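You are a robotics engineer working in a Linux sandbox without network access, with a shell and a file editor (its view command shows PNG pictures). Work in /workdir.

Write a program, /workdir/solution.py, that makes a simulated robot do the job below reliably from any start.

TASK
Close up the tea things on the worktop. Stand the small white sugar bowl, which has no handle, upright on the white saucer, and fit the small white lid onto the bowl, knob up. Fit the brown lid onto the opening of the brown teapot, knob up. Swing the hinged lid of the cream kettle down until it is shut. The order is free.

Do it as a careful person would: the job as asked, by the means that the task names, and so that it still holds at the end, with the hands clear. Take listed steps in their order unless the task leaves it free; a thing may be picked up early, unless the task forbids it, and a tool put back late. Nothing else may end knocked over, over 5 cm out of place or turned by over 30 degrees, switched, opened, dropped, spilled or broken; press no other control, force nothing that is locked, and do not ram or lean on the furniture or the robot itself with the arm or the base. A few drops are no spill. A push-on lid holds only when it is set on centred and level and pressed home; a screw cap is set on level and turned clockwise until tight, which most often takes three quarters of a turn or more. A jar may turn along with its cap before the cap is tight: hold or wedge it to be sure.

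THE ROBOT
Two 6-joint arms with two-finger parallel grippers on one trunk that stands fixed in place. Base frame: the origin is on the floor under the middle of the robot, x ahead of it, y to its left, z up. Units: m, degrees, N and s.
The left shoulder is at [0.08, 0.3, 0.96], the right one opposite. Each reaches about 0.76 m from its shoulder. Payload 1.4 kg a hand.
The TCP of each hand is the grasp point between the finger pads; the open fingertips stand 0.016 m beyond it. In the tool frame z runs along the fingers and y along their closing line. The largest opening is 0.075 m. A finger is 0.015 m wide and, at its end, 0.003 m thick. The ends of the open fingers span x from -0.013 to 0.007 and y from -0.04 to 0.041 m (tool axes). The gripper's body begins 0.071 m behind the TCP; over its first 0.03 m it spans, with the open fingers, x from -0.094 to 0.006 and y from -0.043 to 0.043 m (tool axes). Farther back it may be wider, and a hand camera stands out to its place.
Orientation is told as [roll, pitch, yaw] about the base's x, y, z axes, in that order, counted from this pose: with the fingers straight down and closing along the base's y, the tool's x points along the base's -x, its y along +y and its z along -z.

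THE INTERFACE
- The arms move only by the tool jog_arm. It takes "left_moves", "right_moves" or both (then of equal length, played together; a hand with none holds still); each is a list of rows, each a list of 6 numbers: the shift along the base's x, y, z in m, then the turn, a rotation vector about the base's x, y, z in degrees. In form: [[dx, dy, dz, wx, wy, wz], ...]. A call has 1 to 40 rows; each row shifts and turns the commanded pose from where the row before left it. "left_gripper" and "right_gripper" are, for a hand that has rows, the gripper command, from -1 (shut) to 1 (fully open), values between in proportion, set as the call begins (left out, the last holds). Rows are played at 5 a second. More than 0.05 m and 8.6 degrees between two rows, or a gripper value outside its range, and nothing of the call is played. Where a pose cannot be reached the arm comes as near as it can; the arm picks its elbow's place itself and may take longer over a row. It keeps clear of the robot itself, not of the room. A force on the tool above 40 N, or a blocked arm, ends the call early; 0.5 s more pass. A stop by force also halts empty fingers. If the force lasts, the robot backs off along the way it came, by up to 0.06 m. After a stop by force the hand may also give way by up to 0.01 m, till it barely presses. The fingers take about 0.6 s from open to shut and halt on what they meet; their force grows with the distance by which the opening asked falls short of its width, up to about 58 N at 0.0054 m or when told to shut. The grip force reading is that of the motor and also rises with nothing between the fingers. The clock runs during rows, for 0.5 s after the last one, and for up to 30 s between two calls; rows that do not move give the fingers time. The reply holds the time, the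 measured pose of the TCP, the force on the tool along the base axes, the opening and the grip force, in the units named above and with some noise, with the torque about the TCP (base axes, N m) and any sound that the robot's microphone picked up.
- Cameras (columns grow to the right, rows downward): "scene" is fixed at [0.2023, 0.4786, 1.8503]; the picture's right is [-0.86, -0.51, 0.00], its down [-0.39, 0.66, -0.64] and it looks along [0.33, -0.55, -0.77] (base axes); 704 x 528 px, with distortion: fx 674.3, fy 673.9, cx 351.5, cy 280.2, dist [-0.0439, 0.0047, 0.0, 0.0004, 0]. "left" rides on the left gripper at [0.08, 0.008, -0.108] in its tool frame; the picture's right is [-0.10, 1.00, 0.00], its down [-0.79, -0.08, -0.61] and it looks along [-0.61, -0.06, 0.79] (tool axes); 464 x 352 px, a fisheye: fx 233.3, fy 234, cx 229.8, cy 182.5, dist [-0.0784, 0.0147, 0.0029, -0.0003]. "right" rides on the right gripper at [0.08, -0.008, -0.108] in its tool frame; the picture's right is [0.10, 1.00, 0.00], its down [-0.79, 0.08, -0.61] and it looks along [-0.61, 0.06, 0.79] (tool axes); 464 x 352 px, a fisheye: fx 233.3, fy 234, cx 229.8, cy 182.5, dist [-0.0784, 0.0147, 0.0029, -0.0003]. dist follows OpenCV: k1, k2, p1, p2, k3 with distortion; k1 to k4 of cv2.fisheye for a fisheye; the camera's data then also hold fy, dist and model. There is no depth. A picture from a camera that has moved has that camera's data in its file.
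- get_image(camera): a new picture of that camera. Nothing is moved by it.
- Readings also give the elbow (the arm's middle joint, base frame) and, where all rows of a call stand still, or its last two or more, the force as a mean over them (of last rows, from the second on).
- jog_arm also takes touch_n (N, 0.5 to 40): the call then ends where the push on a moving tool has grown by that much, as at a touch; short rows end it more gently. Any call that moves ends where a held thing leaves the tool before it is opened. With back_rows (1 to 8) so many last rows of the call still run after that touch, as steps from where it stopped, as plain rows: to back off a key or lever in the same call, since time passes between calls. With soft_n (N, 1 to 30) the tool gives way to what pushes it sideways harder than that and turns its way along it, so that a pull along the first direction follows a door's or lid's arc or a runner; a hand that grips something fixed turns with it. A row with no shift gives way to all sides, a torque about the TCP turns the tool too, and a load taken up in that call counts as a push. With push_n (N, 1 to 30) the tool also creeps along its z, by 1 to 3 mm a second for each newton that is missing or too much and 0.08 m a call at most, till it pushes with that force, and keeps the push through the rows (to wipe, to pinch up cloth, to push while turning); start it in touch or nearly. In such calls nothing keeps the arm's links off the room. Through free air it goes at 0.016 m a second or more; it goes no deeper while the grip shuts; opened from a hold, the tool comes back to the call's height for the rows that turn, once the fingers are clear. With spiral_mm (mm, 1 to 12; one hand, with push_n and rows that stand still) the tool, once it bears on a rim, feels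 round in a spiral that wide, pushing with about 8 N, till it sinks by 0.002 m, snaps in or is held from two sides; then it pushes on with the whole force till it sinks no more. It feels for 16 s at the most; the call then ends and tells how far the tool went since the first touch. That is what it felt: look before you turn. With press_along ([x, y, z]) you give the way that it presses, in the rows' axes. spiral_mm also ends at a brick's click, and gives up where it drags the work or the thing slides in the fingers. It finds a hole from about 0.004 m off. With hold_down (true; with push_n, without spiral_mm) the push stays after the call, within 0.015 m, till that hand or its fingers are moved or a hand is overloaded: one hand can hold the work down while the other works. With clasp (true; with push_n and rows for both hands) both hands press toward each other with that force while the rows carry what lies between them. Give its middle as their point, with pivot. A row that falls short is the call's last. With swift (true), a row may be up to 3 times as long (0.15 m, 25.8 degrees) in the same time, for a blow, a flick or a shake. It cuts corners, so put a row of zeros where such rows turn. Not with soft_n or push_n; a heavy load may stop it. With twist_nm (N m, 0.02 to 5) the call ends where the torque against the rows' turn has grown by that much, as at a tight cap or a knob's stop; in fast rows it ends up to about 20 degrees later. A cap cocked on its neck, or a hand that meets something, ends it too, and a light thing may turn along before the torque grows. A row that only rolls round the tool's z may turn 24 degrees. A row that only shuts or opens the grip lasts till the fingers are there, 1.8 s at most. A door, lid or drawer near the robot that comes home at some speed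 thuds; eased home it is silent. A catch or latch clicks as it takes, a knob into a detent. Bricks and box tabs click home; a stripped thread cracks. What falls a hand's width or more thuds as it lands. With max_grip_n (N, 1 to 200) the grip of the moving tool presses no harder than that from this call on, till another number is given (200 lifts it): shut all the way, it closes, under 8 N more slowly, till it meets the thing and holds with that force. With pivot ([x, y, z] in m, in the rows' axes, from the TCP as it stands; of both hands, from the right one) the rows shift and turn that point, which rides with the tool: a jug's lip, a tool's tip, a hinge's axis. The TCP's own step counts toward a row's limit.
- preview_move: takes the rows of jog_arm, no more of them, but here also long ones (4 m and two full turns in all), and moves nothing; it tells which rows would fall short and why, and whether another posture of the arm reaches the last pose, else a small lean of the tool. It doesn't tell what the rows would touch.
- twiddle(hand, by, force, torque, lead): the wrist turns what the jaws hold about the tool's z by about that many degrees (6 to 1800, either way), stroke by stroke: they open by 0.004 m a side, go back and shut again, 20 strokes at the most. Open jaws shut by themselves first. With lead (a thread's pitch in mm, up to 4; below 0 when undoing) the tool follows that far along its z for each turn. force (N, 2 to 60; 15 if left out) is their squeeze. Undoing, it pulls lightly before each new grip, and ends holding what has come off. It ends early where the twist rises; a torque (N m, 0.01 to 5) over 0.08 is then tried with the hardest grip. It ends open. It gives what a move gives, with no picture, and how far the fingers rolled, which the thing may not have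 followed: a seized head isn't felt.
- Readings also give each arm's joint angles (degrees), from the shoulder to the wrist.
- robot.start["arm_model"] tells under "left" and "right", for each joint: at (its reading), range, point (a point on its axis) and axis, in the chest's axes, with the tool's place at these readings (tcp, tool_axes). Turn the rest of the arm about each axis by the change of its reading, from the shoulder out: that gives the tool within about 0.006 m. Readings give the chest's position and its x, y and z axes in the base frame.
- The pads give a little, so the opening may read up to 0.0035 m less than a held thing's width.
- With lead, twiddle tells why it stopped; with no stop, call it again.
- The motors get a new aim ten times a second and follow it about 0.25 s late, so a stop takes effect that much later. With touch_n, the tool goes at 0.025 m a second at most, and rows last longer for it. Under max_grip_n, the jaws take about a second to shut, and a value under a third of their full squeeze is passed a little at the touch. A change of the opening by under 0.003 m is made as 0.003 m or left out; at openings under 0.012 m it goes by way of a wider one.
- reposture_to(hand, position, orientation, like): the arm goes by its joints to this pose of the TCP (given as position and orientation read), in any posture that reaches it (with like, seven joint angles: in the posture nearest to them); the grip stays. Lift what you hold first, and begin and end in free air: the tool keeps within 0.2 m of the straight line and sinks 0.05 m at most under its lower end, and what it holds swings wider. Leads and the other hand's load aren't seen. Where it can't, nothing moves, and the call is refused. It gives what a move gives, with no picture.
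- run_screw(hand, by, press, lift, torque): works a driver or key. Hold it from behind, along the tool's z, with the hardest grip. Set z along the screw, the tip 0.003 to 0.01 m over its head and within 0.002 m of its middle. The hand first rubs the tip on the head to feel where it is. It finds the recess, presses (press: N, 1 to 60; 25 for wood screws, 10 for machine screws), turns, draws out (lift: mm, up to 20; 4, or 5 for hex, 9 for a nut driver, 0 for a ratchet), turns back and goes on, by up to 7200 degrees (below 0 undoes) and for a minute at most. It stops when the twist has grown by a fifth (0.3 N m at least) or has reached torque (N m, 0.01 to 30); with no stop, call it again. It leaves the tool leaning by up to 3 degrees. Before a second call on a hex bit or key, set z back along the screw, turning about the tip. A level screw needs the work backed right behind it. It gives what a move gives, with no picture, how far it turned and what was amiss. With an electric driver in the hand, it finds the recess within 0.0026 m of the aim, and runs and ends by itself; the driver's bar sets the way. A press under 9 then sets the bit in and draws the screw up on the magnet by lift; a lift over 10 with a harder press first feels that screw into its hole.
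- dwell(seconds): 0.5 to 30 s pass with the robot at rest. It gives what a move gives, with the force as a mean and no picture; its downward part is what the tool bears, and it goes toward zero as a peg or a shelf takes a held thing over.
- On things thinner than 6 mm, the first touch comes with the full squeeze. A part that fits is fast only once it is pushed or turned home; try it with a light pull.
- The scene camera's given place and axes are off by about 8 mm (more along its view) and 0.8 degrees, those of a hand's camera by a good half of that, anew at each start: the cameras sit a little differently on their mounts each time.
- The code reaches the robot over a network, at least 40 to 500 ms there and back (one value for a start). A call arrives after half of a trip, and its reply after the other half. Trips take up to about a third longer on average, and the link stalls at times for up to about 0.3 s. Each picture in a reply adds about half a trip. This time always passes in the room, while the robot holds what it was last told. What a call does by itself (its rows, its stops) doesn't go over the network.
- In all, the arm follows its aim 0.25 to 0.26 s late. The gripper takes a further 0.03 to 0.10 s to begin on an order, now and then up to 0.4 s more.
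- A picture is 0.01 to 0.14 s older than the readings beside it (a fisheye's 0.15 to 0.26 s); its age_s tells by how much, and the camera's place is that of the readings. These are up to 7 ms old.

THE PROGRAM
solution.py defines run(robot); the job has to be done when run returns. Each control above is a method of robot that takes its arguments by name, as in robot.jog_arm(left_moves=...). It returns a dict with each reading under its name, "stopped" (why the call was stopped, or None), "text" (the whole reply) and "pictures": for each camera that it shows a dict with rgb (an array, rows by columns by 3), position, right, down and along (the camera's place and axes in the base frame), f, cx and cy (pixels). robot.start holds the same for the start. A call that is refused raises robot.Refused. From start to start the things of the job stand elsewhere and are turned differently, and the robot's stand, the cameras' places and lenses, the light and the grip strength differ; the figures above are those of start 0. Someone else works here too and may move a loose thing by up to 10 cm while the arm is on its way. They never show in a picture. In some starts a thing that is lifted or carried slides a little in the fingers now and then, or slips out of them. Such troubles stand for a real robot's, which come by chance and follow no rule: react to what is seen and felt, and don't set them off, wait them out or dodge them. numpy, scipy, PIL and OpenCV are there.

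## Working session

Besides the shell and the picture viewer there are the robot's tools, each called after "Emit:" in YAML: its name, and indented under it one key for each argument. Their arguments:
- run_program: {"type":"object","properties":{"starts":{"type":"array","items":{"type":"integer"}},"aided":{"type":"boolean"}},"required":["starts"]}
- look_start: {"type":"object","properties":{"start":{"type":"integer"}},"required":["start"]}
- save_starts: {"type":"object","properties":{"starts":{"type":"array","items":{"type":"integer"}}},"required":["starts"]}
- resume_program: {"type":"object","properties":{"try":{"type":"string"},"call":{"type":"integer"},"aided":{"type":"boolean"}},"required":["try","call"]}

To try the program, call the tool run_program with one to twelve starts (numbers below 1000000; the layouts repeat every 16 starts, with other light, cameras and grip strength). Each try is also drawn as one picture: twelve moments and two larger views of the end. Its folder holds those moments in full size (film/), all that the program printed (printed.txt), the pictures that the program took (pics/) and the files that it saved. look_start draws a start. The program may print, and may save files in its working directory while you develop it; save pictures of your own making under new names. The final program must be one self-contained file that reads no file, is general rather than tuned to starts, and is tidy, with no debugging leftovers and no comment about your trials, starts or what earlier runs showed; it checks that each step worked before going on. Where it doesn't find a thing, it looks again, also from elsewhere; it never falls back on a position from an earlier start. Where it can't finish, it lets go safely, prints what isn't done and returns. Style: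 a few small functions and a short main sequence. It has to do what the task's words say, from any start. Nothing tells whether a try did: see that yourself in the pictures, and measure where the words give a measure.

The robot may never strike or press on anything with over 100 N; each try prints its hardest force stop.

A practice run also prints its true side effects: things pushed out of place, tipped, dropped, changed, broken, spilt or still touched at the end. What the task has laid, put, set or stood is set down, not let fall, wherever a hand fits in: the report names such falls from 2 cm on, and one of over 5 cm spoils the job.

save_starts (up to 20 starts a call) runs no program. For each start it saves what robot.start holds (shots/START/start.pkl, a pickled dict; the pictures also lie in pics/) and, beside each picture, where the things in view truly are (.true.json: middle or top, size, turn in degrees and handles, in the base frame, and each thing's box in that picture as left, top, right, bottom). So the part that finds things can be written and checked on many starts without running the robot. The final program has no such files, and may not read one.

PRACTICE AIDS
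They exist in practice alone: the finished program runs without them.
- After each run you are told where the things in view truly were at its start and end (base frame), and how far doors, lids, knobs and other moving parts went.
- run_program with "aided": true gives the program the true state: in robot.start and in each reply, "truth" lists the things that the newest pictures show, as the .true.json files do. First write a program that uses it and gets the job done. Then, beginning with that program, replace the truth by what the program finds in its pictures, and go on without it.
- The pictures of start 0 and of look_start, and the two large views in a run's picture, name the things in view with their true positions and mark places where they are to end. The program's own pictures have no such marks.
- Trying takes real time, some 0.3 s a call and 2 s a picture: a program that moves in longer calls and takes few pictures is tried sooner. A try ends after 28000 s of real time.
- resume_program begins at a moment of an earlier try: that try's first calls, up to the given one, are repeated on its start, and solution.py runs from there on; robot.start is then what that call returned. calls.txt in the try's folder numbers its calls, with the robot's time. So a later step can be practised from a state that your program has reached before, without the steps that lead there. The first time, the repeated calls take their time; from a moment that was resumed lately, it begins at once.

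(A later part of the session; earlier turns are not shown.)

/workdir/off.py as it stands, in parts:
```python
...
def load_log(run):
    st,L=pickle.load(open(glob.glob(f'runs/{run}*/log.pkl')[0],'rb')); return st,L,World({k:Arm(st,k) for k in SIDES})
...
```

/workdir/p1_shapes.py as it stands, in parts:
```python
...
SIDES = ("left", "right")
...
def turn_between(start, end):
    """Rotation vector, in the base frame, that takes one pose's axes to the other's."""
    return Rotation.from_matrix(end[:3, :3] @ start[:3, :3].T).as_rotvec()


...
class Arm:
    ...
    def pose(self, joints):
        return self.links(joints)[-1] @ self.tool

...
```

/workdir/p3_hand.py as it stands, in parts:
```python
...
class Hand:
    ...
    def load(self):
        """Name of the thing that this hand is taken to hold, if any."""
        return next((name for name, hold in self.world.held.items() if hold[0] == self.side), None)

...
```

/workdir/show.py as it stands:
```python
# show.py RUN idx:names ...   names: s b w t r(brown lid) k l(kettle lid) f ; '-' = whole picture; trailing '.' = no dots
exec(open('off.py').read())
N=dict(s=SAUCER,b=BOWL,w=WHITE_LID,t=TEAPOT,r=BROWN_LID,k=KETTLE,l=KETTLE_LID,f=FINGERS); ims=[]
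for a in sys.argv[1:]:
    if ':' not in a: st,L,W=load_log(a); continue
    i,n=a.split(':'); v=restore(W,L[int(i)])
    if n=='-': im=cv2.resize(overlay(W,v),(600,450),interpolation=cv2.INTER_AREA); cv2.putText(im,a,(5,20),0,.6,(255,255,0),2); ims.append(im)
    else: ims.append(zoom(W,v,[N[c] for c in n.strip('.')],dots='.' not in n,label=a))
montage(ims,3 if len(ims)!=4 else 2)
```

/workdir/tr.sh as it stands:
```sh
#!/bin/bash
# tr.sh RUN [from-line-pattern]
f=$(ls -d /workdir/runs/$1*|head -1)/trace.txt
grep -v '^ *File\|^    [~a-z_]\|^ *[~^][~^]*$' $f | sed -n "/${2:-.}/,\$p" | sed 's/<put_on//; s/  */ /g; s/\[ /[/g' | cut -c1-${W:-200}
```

View /workdir/runs/022_start4/film.png

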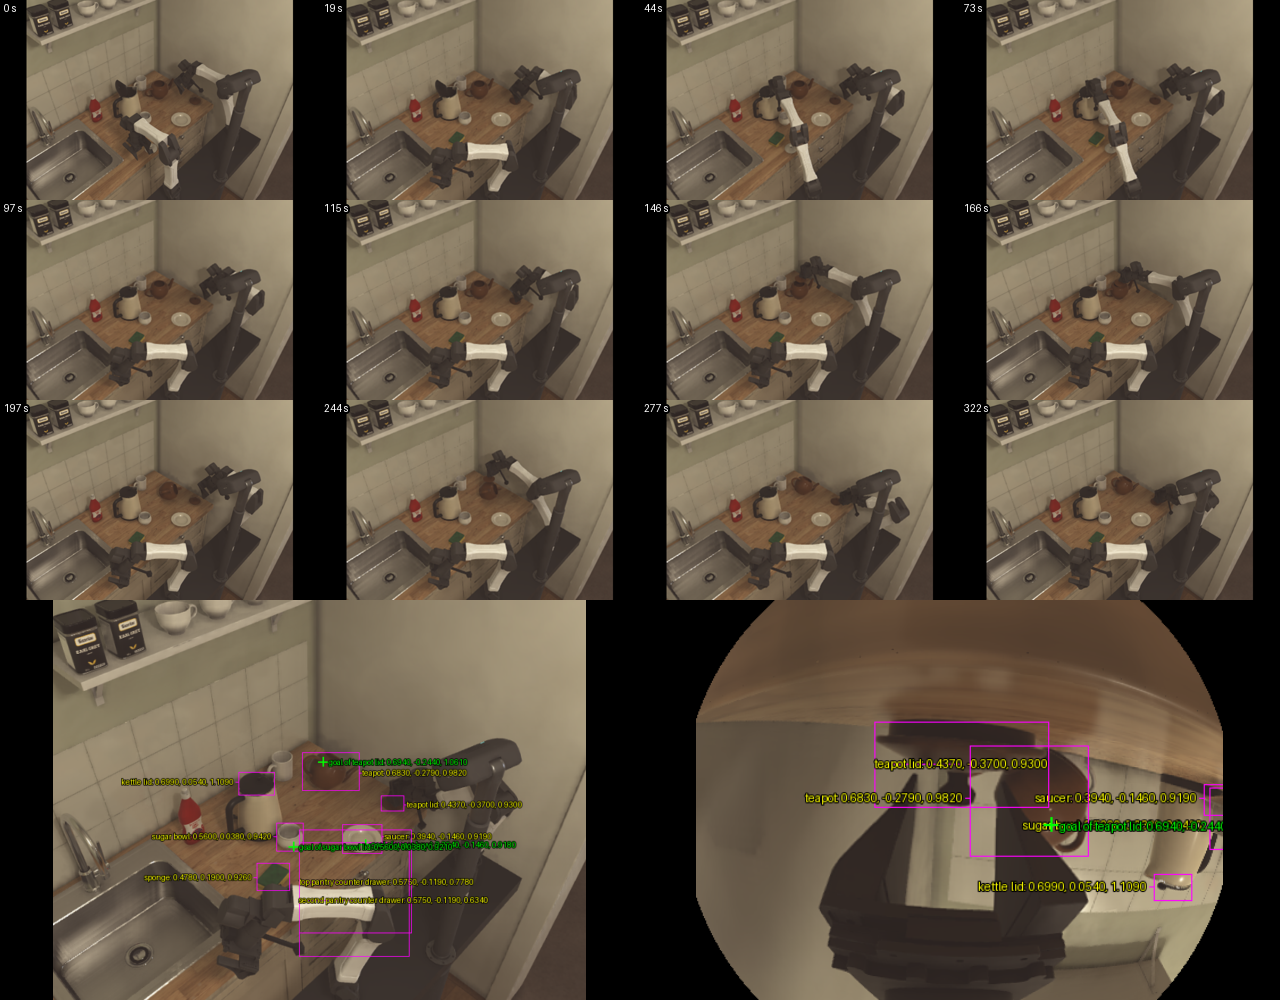

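```bash
cd /workdir; W=190 ./tr.sh 022_start4 "pick_up" | sed -n '1,21p'; cat off.py; python show.py 022_start4 17:r 18:r 19:r 21:r 23:- 29:-
```

```text
#46 t115 r travel<pick_up p [331 -237 1106] o [0 -35 13] w74.9 
#47 t117 r grip<pick_up p [332 -236 1107] o [0 -35 14] w45.1 
 look14 r sau+97,73 sug+64,86 whi+89,86 tea+66,76 bro+61,80 ket-27,36 miss [0.2 -0.2 -0.8]
#49 t122 r travel<pick_up p [412 -357 1018] o [-1 -64 -7] w45.1 
 look15 r sau-41,34 sug+34,85 tea+59,78 bro+51,64 ket+53,85 kl-1,0 miss [-7.1 4. 1.3]
#51 t125 r nudge<pick_up p [436 -371 994] o [-1 -63 -9] w45.1 
 look16 r sug-15,0 tea+58,80 bro+42,55 ket+59,86 kl-1,0 miss [-3. -0.5 -5. ]
#53 t128 r nudge<pick_up p [443 -372 988] o [-1 -64 -9] w45.1 
 look17 r tea+48,78 bro+45,60 ket+60,84 kl-1,0 miss [3. -2.1 5.3]
#55 t130 r nudge<pick_up p [440 -371 971] o [-2 -64 -8] w45.1 
 look18 r sug-16,0 tea+45,64 bro+29,55 ket+61,83 kl-0,0 miss [0.1 -1.3 0.4]
#57 t133 r nudge<pick_up p [441 -371 965] o [-2 -64 -8] w45.1 
 look19 r sug-17,0 tea+49,67 bro+32,53 ket+62,85 kl-1,0 miss [0.3 -1.6 0.4]
#59 t135 r grip<pick_up p [440 -371 964] o [-2 -64 -8] w18.6 
 look20 r sug-17,0 tea+47,73 bro+36,53>66 ket+62,86 kl-0,0 miss [-0.2 -1.3 -0.8]
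 held brown lid to seat [-232.6 -136.5 -108.6] tilt [5.4 -0.7] TRUE [-238 -139 -110] 0 inhand [10.4 -0.4 1.5] [-0.5 5.4]
#61 t140 r travel<carry p [435 -369 1110] o [-2 -70 -7] w18.6 
 look21 r tea+65,80 bro+29,74>76 ket+55,82 kl-16,0 miss [0.9 0.7 2.1]
 held brown lid to seat [-231.2 -135.4 37.1] tilt [-0.1 0.1] TRUE [-240 -137 34] 6 inhand [10.3 -0.5 1.4] [-0.3 5.6]
#63 t146 r travel<carry p [666 -237 1118] o [-1 -71 8] w18.6 
 look22 r tea+55,71 bro+34,69>57 ket+47,64 kl-19,0 miss [-0.7 -8.4 9.7]
import pickle,glob,time,json,sys
exec(open('p1_shapes.py').read()); exec(open('p2_see.py').read())
np.set_printoptions(precision=2,suppress=True,linewidth=190)
TN={'sugar bowl':BOWL,'saucer':SAUCER,'sugar bowl lid':WHITE_LID,'teapot lid':BROWN_LID,'teapot':TEAPOT}
def truth(things):
    T={TN[t['name']]:np.r_[t['centre'][:2],t['foot_top_z'][0]] for t in things if t['name'] in TN}
    for t in things:
        if t['name']=='kettle lid': T[KETTLE]=np.r_[t['pivot'][:2],.91]-[0,HINGE_RADIUS,0]
    return T
def overlay(world,view,names=None,S=2,state=None):
    im=cv2.resize(view.picture['rgb'],None,fx=S,fy=S,interpolation=cv2.INTER_CUBIC).copy()
    for n in names or [t for t in world.things() if world.in_sight(view,t)]+(['fingers'] if view.camera in SIDES else []):
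        for u in world.marks(view,n,world.state if state is None else state)[1]: cv2.circle(im,tuple(np.round((u+.5)*S-.5).astype(int).tolist()),1,(0,255,0),-1)
    return im[::-1,::-1] if view.camera in SIDES else im
def montage(ims,cols,path='v/a.png'):
    ims=list(ims); h=max(i.shape[0] for i in ims); w=max(i.shape[1] for i in ims)
    ims=[np.pad(i,((0,h-i.shape[0]),(0,w-i.shape[1]),(0,0))) for i in ims]
    while len(ims)%cols: ims.append(ims[0]*0)
    cv2.imwrite(path,np.vstack([np.hstack(ims[i:i+cols]) for i in range(0,len(ims),cols)])[:,:,::-1])
def load_run(path):
    st,log=pickle.load(open(path+'/log.pkl','rb'))
    arms={k:Arm(st,k) for k in SIDES}; out=[]; last=st
    for k,side,p,R,r in log:
        if k=='jog': last=r
        else:
            for cam,pic in r['pictures'].items():
                v=View(cam,pic,*( (arms[cam].read_joints(last),last[cam+'_gripper_width']) if cam in SIDES else ()))
                v.truth=r.get('truth',[]); v.reading=last; out.append(v)
    return st,arms,out
def crop(W,v,n,size=450,state=None,pad=1.25,gamma=.8):
    state=W.state if state is None else state
    px=W.marks(v,n,state)[1]; c=(px.min(0)+px.max(0))/2; h=np.ptp(px,axis=0).max()/2*pad; S=size/2/h
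    M=np.array([[S,0,size/2-S*c[0]],[0,S,size/2-S*c[1]]]); im=cv2.warpAffine(v.picture['rgb'],M,(size,size),flags=cv2.INTER_CUBIC)
    im=(255*(im/255.)**gamma).astype(np.uint8)
    for u in px: cv2.circle(im,tuple(np.round(M@[*u,1]).astype(int).tolist()),1,(0,255,0),-1)
    return im[::-1,::-1] if v.camera in SIDES else im
def load_log(run):
    st,L=pickle.load(open(glob.glob(f'runs/{run}*/log.pkl')[0],'rb')); return st,L,World({k:Arm(st,k) for k in SIDES})
def restore(W,e):
    W.state,W.spread,W.known,W.held,W.wood=e['state'].copy(),e['spread'].copy(),set(e['known']),dict(e['held']),dict(e['wood']); W.aligned=set(SIDES)
    v=View(e['camera'],e['picture'],e['joints'],e['opening']); v.rate_colours(W.wood[v.camera])
    if v.camera in SIDES: v.mask_fingers(W.in_camera(v,[FINGERS],W.state)[0])
    return v
def zoom(W,v,names,size=(600,450),pad=1.3,gamma=.7,dots=True,label=''):
    px=np.vstack([W.marks(v,n,W.state)[1] for n in names]); 
    if len(px)<3: px=np.array([[0,0],v.rgb.shape[1::-1]])
    c=(px.min(0)+px.max(0))/2; S=min(np.array(size)/(np.ptp(px,axis=0)*pad+10))
    M=np.array([[S,0,size[0]/2-S*c[0]],[0,S,size[1]/2-S*c[1]]]); im=cv2.warpAffine(v.picture['rgb'],M,size,flags=cv2.INTER_CUBIC)
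    im=(255*(im/255.)**gamma).astype(np.uint8)
    for k,n in enumerate(names if dots else []):
        for u in W.marks(v,n,W.state)[1]: cv2.circle(im,tuple(np.round(M@[*u,1]).astype(int).tolist()),1,[(0,255,0),(0,200,255),(255,0,255)][k%3],-1)
    im=(im[::-1,::-1] if v.camera in SIDES else im).copy(); cv2.putText(im,label,(5,20),0,.6,(255,255,0),2); return im
```

View /workdir/v/a.png

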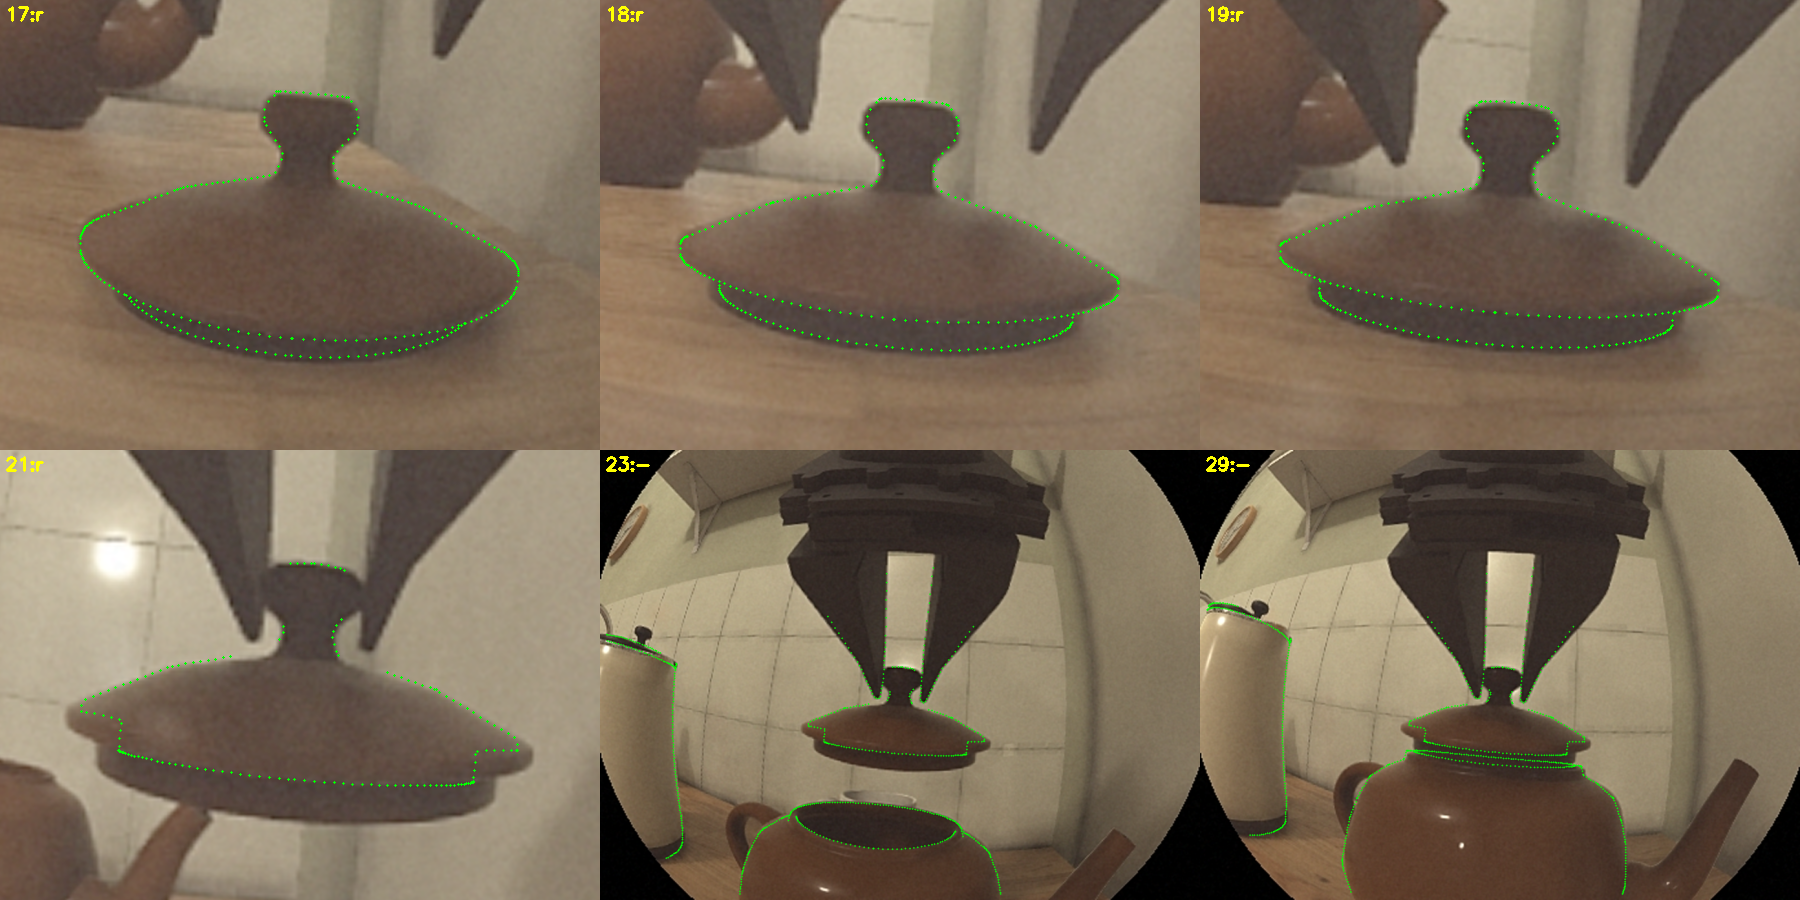

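```bash
cd /workdir; W=170 ./tr.sh 022_start8 "tip_kettle" | sed -n '1,22p'; echo; W=170 ./tr.sh 022_start6 "held white" | sed -n '1,34p'
```

```text
#17 t52 l travel<tip_kettle_lid p [513 131 1209] o [-8 -56 -13] w75.0 
 look5 l sug+25,46 tea+71,80 ket+63,58 kl+54,48 klid [90.3 83.1] [81.8] miss [-3.8 -4.3 2.1]
#19 t55 l travel<tip_kettle_lid p [590 137 1206] o [-10 -66 -8] w75.0 
 look6 l tea+66,78 ket+54,65 kl+60,46 klid [90.6 82.7] [81.8] miss [-2.8 -0.3 -2.9]
#21 t57 l grip<tip_kettle_lid p [594 137 1204] o [-10 -67 -8] w0.0 
#22 t60 l travel<tip_kettle_lid p [654 137 1212] o [-16 -76 -1] w0.0 
#23 t68 l travel<tip_kettle_lid p [655 36 1152] o [-15 -74 -11] w0.0 
#24 t71 l travel<tip_kettle_lid p [594 37 1165] o [-10 -65 -18] w0.0 
#25 t73 l grip<latch_kettle_lid p [593 37 1164] o [-10 -65 -18] w50.4 
#26 t76 l travel<latch_kettle_lid p [617 72 1184] o [-21 -80 -3] w50.4 
 look7 l tea+64,83 ket+49,59 kl-86,32 klid [90.6 3. ] [2.9] miss [2.3 0.6 -9.9]
!! SETBACK the kettle's lid has not come down latch_kettle_lid
#28 t84 l travel<withdraw p [250 501 1082] o [-6 -36 53] w50.4 
#29 t85 l grip<withdraw p [249 501 1082] o [-6 -36 52] w75.0 
 look8 s sau+92,93 sug+82,85 whi+82,93 tea+62,66 bro+74,68 ket+67,52
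#31 t90 l travel<survey p [333 190 1102] o [-6 -35 -15] w75.0 
 look9 l sau+93,94 sug+66,80 whi+86,86 tea+34,54 bro+88,89 ket+52,51 miss [-2.7 1.1 -4.2]
#33 t95 l travel<survey p [249 499 1080] o [-5 -35 52] w75.0 
#34 t97 r travel<survey p [339 -242 1101] o [-1 -33 14] w75.0 
 look10 r sau+97,83 sug+68,82 whi+89,83 tea+77,90 bro+71,78 ket+37,69 miss [-0.1 -0.6 -0. ]
#36 t100 r travel<survey p [308 -313 1102] o [-2 -33 0] w75.0 
 SEARCH kettle lid True [(0.8, 0.73, [80, 1]), (0.8, 0.74, [90, 1]), (0.79, 0.75, [100, 1]), (0.81, 0.67, [70, 0])]

 held white lid to seat [-17.7 145.8 -63.6] tilt [0.3 0.2] TRUE [-16 147 -62] 0 inhand [0.3 -0.2 0.1] [-0.3 0. ]
#206 t432 l travel<carry p [400 82 1050] o [0 -33 -31] w18.6 
 look82 l sau+55,89 sug+61,87 whi+87,90 tea+30,48 ket+43,82 miss [-1.8 2.3 -6.6]
 held white lid to seat [-19.3 148.3 28.5] tilt [0. 0.2] TRUE [-19 149 30] 0 inhand [0.2 -0.1 0.1] [-0.3 0. ]
#208 t438 l travel<carry p [416 -65 1056] o [0 -34 -45] w18.6 
 look83 l sau+68,89 sug+55,81 whi+84,89 tea+57,74 ket+56,87 kl+73,84 miss [0.6 3.2 -2.8]
 held white lid to seat [1.2 2.9 32.3] tilt [-0.4 0.5] TRUE [0 4 34] 1 inhand [0.2 -0. 0.1] [-0.4 0. ]
 look84 l sau+69,74 sug+55,83 whi+84,89 tea+56,76 ket+54,87 kl+72,85 miss [0.6 3.1 -3. ]
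 held white lid to seat [1.2 2.8 32.1] tilt [-0.5 0.5] TRUE [0 3 34] 1 inhand [0.2 -0. 0.1] [-0.4 -0. ]
#211 t441 l nudge<set_down p [413 -66 1040] o [0 -32 -45] w18.6 
 look85 l sau+67,75 sug+51,83 whi+88,88 tea+55,78 ket+51,88 kl+35,51 miss [-2.4 1.7 -12.2]
 held white lid to seat [-3.1 2.3 15.6] tilt [0.9 -1. ] TRUE [-4 3 17] 2 inhand [0.2 -0.1 -0. ] [-0.4 -0.1]
#213 t444 l nudge<set_down p [412 -65 1042] o [0 -32 -45] w18.6 
 look86 l sau+68,71 sug+49,85 whi+86,88 tea+50,78 ket+53,86 kl+37,53 miss [-4. 2.9 -9.5]
 held white lid to seat [-4.8 3.7 18.3] tilt [1.2 -1.2] TRUE [-6 4 20] 2 inhand [0.2 -0.1 -0. ] [-0.3 -0.1]
#215 t446 l nudge<set_down p [412 -64 1042] o [0 -32 -45] w18.6 
 look87 l sau+67,72 sug+51,86 whi+88,88 tea+53,76 ket+51,87 kl+43,52 miss [-3.8 3.1 -9.6]
 held white lid to seat [-4.8 3.9 18.3] tilt [1.2 -1.2] TRUE [-6 4 20] 2 inhand [0.2 -0.1 -0.1] [-0.3 -0.1]
#217 t448 l nudge<set_down p [412 -64 1037] o [0 -31 -45] w18.6 
 look88 l sau+68,74 sug+47,85 whi+84,86 tea+52,77 ket+51,87 kl-16,0 miss [-4.3 3.1 -14.5]
 held white lid to seat [-5.3 4.3 13.4] tilt [1.5 -1.6] TRUE [-6 5 15] 2 inhand [0.3 -0.1 -0.1] [-0.3 -0.2]
#219 t450 l nudge<set_down p [411 -64 1037] o [0 -31 -45] w18.6 
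 look89 l sau+69,73 sug+43,85 whi+81,87 tea+51,79 ket+51,88 kl-16,0 miss [-5.1 3.9 -14.9]
 held white lid to seat [-6.4 5.1 13.1] tilt [1.9 -1.8] TRUE [-7 5 15] 3 inhand [0.3 -0.1 -0.1] [-0.3 -0.1]
#221 t453 l nudge<set_down p [412 -64 1038] o [0 -31 -45] w18.6 
 look90 l sau+68,70 sug+46,86 whi+86,86 tea+51,78 ket+50,86 kl-20,0 miss [-4.4 3.5 -13.6]
 held white lid to seat [-5.8 4.5 14.2] tilt [1.7 -1.6] TRUE [-6 5 16] 3 inhand [0.2 -0.1 -0.1] [-0.3 -0.2]
#223 t455 l nudge<set_down p [414 -64 1038] o [1 -31 -45] w18.6 
 look91 l sau+67,71 sug+50,87 whi+88,88 tea+53,79 ket+52,87 kl-27,32 miss [-2.9 3.4 -13.2]
 held white lid to seat [-3.7 4.8 14.6] tilt [1.3 -1.8] TRUE [-4 5 16] 3 inhand [0.2 -0.1 -0.1] [-0.3 -0.2]
#225 t457 l nudge<set_down p [414 -64 1035] o [0 -31 -45] w18.6 
 look92 l sau+67,80 sug+44,79 whi+79,88 tea+52,78 ket+50,87 kl-13,0 miss [-2.8 3.3 -17. ]
 held white lid to seat [-3.9 4.7 11. ] tilt [1.7 -2. ] TRUE [-4 5 12] 3 inhand [0.2 -0. -0. ] [-0.3 -0.2]
#227 t459 l nudge<set_down p [413 -64 1034] o [0 -30 -45] w18.6 
```

```bash
cd /workdir; cat > t22.py <<'EOF'
exec(open('off.py').read())
np.set_printoptions(precision=1)
run=sys.argv[1]; st,L,W=load_log(run); M=pickle.load(open(glob.glob(f'runs/{run}*/moves.pkl')[0],'rb'))
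a=W.arms['left']; print('low',np.degrees(a.low),'high',np.degrees(a.high))
n=0
for i,m in enumerate(M):
    if sys.argv[2] in m['held']:
        print(i,m['who'][:14],'q',np.degrees(m['q']),'cmd-q',np.degrees(m['cmd']-m['q']),'lag',np.degrees(m['lag'])); n+=1
        if n>int(sys.argv[3]): break
print('offsets',np.degrees(L[-1]['state'][W.slots['left joints']]),np.degrees(L[-1]['state'][W.slots['right joints']]))
EOF
python t22.py 022_start6 "white lid" 11; grep -n "^#21[1357]" runs/022_start6/calls.txt | cut -c1-300; sed -n '211,213p' runs/022_start6/calls.txt | cut -c1-400
```

```text
low [-148.  -88.    2.  -88.    2. -118.] high [173. 118. 175.  88. 178. 118.]
98 travel<carry q [33.   9.1 82.4 55.2 90.9  1.3] cmd-q [ 0.2  1.1 -3.6  1.9  0.1 -0.2] lag [ 0.  -0.  -0.6  0.  -0.  -0.1]
99 travel<carry q [45.9 39.5 36.9 69.6 90.8  0.8] cmd-q [ 0.5  3.8 -8.1  4.4  0.3  0.2] lag [ 0.2  0.1 -0.6  0.   0.  -0. ]
100 nudge<set_down q [46.2 39.7 39.8 68.4 90.8  0.8] cmd-q [ 0.4  2.9 -7.6  4.   0.3  0.4] lag [ 0.5  1.7 -3.   2.   0.3  0.2]
101 nudge<set_down q [46.2 40.3 38.1 70.1 90.7  0.8] cmd-q [ 0.4  2.6 -6.1  3.4  0.4  0.5] lag [ 0.4  2.  -3.   2.8  0.3  0.3]
102 nudge<set_down q [46.1 40.3 38.  70.1 90.7  0.8] cmd-q [ 0.4  2.9 -6.3  3.5  0.6  0.7] lag [ 0.4  2.1 -3.   2.7  0.5  0.4]
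103 nudge<set_down q [46.2 40.3 38.9 69.7 90.8  1.1] cmd-q [ 0.3  3.2 -7.3  4.   0.7  0.7] lag [ 0.4  2.3 -3.   2.8  0.6  0.7]
104 nudge<set_down q [46.1 40.5 38.6 70.2 90.8  1.2] cmd-q [ 0.3  3.2 -7.2  3.9  0.7  0.6] lag [ 0.3  2.5 -3.   3.   0.6  0.7]
105 nudge<set_down q [46.1 40.5 38.3 70.2 90.8  1.2] cmd-q [ 0.2  3.1 -6.5  3.6  0.8  0.6] lag [ 0.3  2.5 -3.   3.   0.7  0.7]
106 nudge<set_down q [46.1 41.  37.4 70.5 91.3  1.2] cmd-q [ 0.2  2.8 -6.1  3.6  0.4  0.6] lag [ 0.3  2.4 -3.   2.9  0.8  0.7]
107 nudge<set_down q [46.2 41.1 38.2 70.  91.3  1.2] cmd-q [ 0.   2.6 -7.1  4.1  0.1  0.6] lag [ 0.2  2.3 -3.   2.8  0.5  0.6]
108 nudge<set_down q [46.1 41.  38.3 70.2 91.2  1.2] cmd-q [ 0.1  2.2 -6.8  3.8  0.   0.5] lag [ 0.1  2.  -3.   3.   0.4  0.7]
109 nudge<set_down q [46.  40.7 38.9 69.8 90.9  1.1] cmd-q [ 0.2  1.2 -5.5  2.9  0.2  0.4] lag [ 0.1  1.7 -3.   3.   0.1  0.5]
offsets [-1.   0.6 -0.1  1.9 -0.9 -1.8] [ 0.1 -0.6  0.6 -0.6 -0.8 -0.9]
211 441.4 s jog_arm
212 441.7 s get_image
213 443.8 s jog_arm
```

```bash
cd /workdir; cat > t23.py <<'EOF'
exec(open('off.py').read())
np.set_printoptions(precision=1)
for run in sys.argv[1:]:
    st,L,W=load_log(run); M=pickle.load(open(glob.glob(f'runs/{run}*/moves.pkl')[0],'rb'))
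    for side in SIDES:
        a=W.arms[side]; out=[]
        for i,m in enumerate(M):
            if m['side']==side and m['who'].startswith('travel') and ('survey' in m['who']) and abs(m['q'][0])<.6:
                P,Q=a.pose(m['cmd']-m['lag']),a.pose(m['q']); out.append(f"{i}:{((Q-P)[:3,3]*1000).round().astype(int)}{np.degrees(turn_between(P,Q)).round(1)}".replace('  ',' '))
        print(run,side,*out[:7:(1 if side=='left' else 3)])
EOF
python t23.py 022_start6 022_start2 021_start0; grep -h "out of reach\|blocked" runs/022_start6/trace.txt runs/022_start2/trace.txt| cut -c1-420
```

```text
022_start6 left 2:[-1 -1 -2][0.1 0.7 0.3] 18:[-2 2 -1][0.1 0.4 0.4] 42:[-3 2 -4][0. 0.5 0.6] 49:[-3 5 -6][0.3 0.1 0.2] 69:[-5 1 -6][0.2 0.5 0.3] 88:[-3 3 -4][0. 0.4 0.2] 117:[-1 2 -7][ 0.  0.3 -0. ]
022_start6 right 4:[2 0 0][ 0.1 0.3 -0.3] 20:[1 0 0][ 0.4 -0.1 -0. ] 45:[-1 -2 -2][ 0.  0.1 -0.4]
022_start2 left 2:[-4 1 -1][0.3 0.4 0.2] 18:[ -4  5 -13][ 1.6 4.1 -0. ] 45:[ -6  3 -12][ 1.7 4.1 -0. ] 73:[1 1 5][-0.7 -1.  0.3] 94:[2 1 4][-0.6 -1.4 0.3] 113:[-1 -1 3][-0.4 -1.2 0.8]
022_start2 right 4:[-1 1 1][ 0.1 0. -0.2] 21:[-2 4 2][ 0. -0.3 -0. ] 75:[-1 2 -1][-0.1 0.2 -0.3]
021_start0 left 4:[-3 1 -2][0.3 0.7 0.5] 20:[-5 2 -6][0.5 0.9 0.2] 40:[-3 2 -4][0.3 0.9 0.6] 59:[-2 2 -5][0.3 0.8 0.7] 82:[-2 2 -7][0.2 0.7 0.4]
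021_start0 right 6:[0 1 1][ 0.1 -0.1 -0.1] 23:[0 0 0][-0.  0.1 -0.1] 61:[-1 2 0][ 0.1 0.1 -0.1]
#34 t100 l press_down<latch_kettle_lid p [ 703   38 1112] o [  7 -79 -28] w22.8 stopped in row 14 (left hand): the arm was blocked; the commanded pose is now the measured one heard: click stopped in row 14 (left hand): the arm was blocked; the commanded pose is now the measured one
#143 t289 l travel<carry p [540  35 994] o [ -4 -30 -19] w6.3  left hand out of reach, approached as far as the arm can: row 9 (row 9: the arm can't take that pose from this posture; short by 0.005 m and 1.0 degrees)
!! SETBACK out of reach travel<carry
```

```bash
cd /workdir
python - <<'EOF'
import json
t=json.load(open('/workdir/shots/1/pics/000_scene.true.json')) if False else None
import glob
f=glob.glob('/workdir/shots/1/**/*scene*.true.json',recursive=True)[0]; d=json.load(open(f)); d=d if isinstance(d,list) else d.get('things',d)
for t in d:
    if 'drawer' not in t['name']: print({k:v for k,v in t.items() if k not in('box','kind','pixel')})
EOF
python show.py 022_start8 6:l 7:l 8:k 022_start3 8:l 7:k 022_start6 87:bw
```

```text
{'name': 'sugar bowl', 'centre': [0.55, 0.08, 0.942], 'size': [0.089, 0.089, 0.065], 'yaw': 90.0, 'tilt': 0, 'foot_top_z': [0.91, 0.975]}
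{'name': 'saucer', 'centre': [0.4, -0.098, 0.919], 'size': [0.136, 0.136, 0.018], 'yaw': -28.0, 'tilt': 0, 'foot_top_z': [0.91, 0.928]}
{'name': 'sugar bowl lid', 'centre': [0.361, 0.118, 0.928], 'size': [0.078, 0.078, 0.036], 'yaw': 98.0, 'tilt': 0, 'foot_top_z': [0.91, 0.946], 'handles': [[0.361, 0.118, 0.942]]}
{'name': 'teapot lid', 'centre': [0.443, -0.309, 0.93], 'size': [0.086, 0.086, 0.04], 'yaw': 25.0, 'tilt': 0, 'foot_top_z': [0.91, 0.95], 'handles': [[0.443, -0.309, 0.946]]}
{'name': 'teapot', 'centre': [0.632, -0.261, 0.969], 'size': [0.253, 0.14, 0.119], 'yaw': -71.0, 'tilt': 0, 'foot_top_z': [0.91, 1.029], 'handles': [[0.672, -0.375, 0.978]]}
{'name': 'kettle lid', 'centre': [0.699, 0.103, 1.166], 'handles': [[0.7, 0.124, 1.186]], 'moves': 'turns', 'axis': [-1.0, 0.0, 0.0], 'pivot': [0.7, 0.112, 1.109], 'now': 81.8, 'shut_open': [0.0, 82.0]}
{'name': 'sponge', 'centre': [0.478, 0.19, 0.926], 'corners': [[0.439, 0.228, 0.913], [0.458, 0.14, 0.913], [0.517, 0.152, 0.913], [0.498, 0.24, 0.939]], 'top_z': 0.942}
{'name': 'mug', 'centre': [0.85, -0.182, 0.957], 'size': [0.116, 0.078, 0.095], 'yaw': 90.0, 'tilt': 0, 'foot_top_z': [0.91, 1.005], 'handles': [[0.85, -0.128, 0.965]]}
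{'name': 'kettle', 'centre': [0.7, 0.081, 1.008], 'size': [0.219, 0.156, 0.196], 'yaw': 90.0, 'tilt': 0, 'foot_top_z': [0.91, 1.106], 'handles': [[0.7, 0.175, 1.023]]}
```

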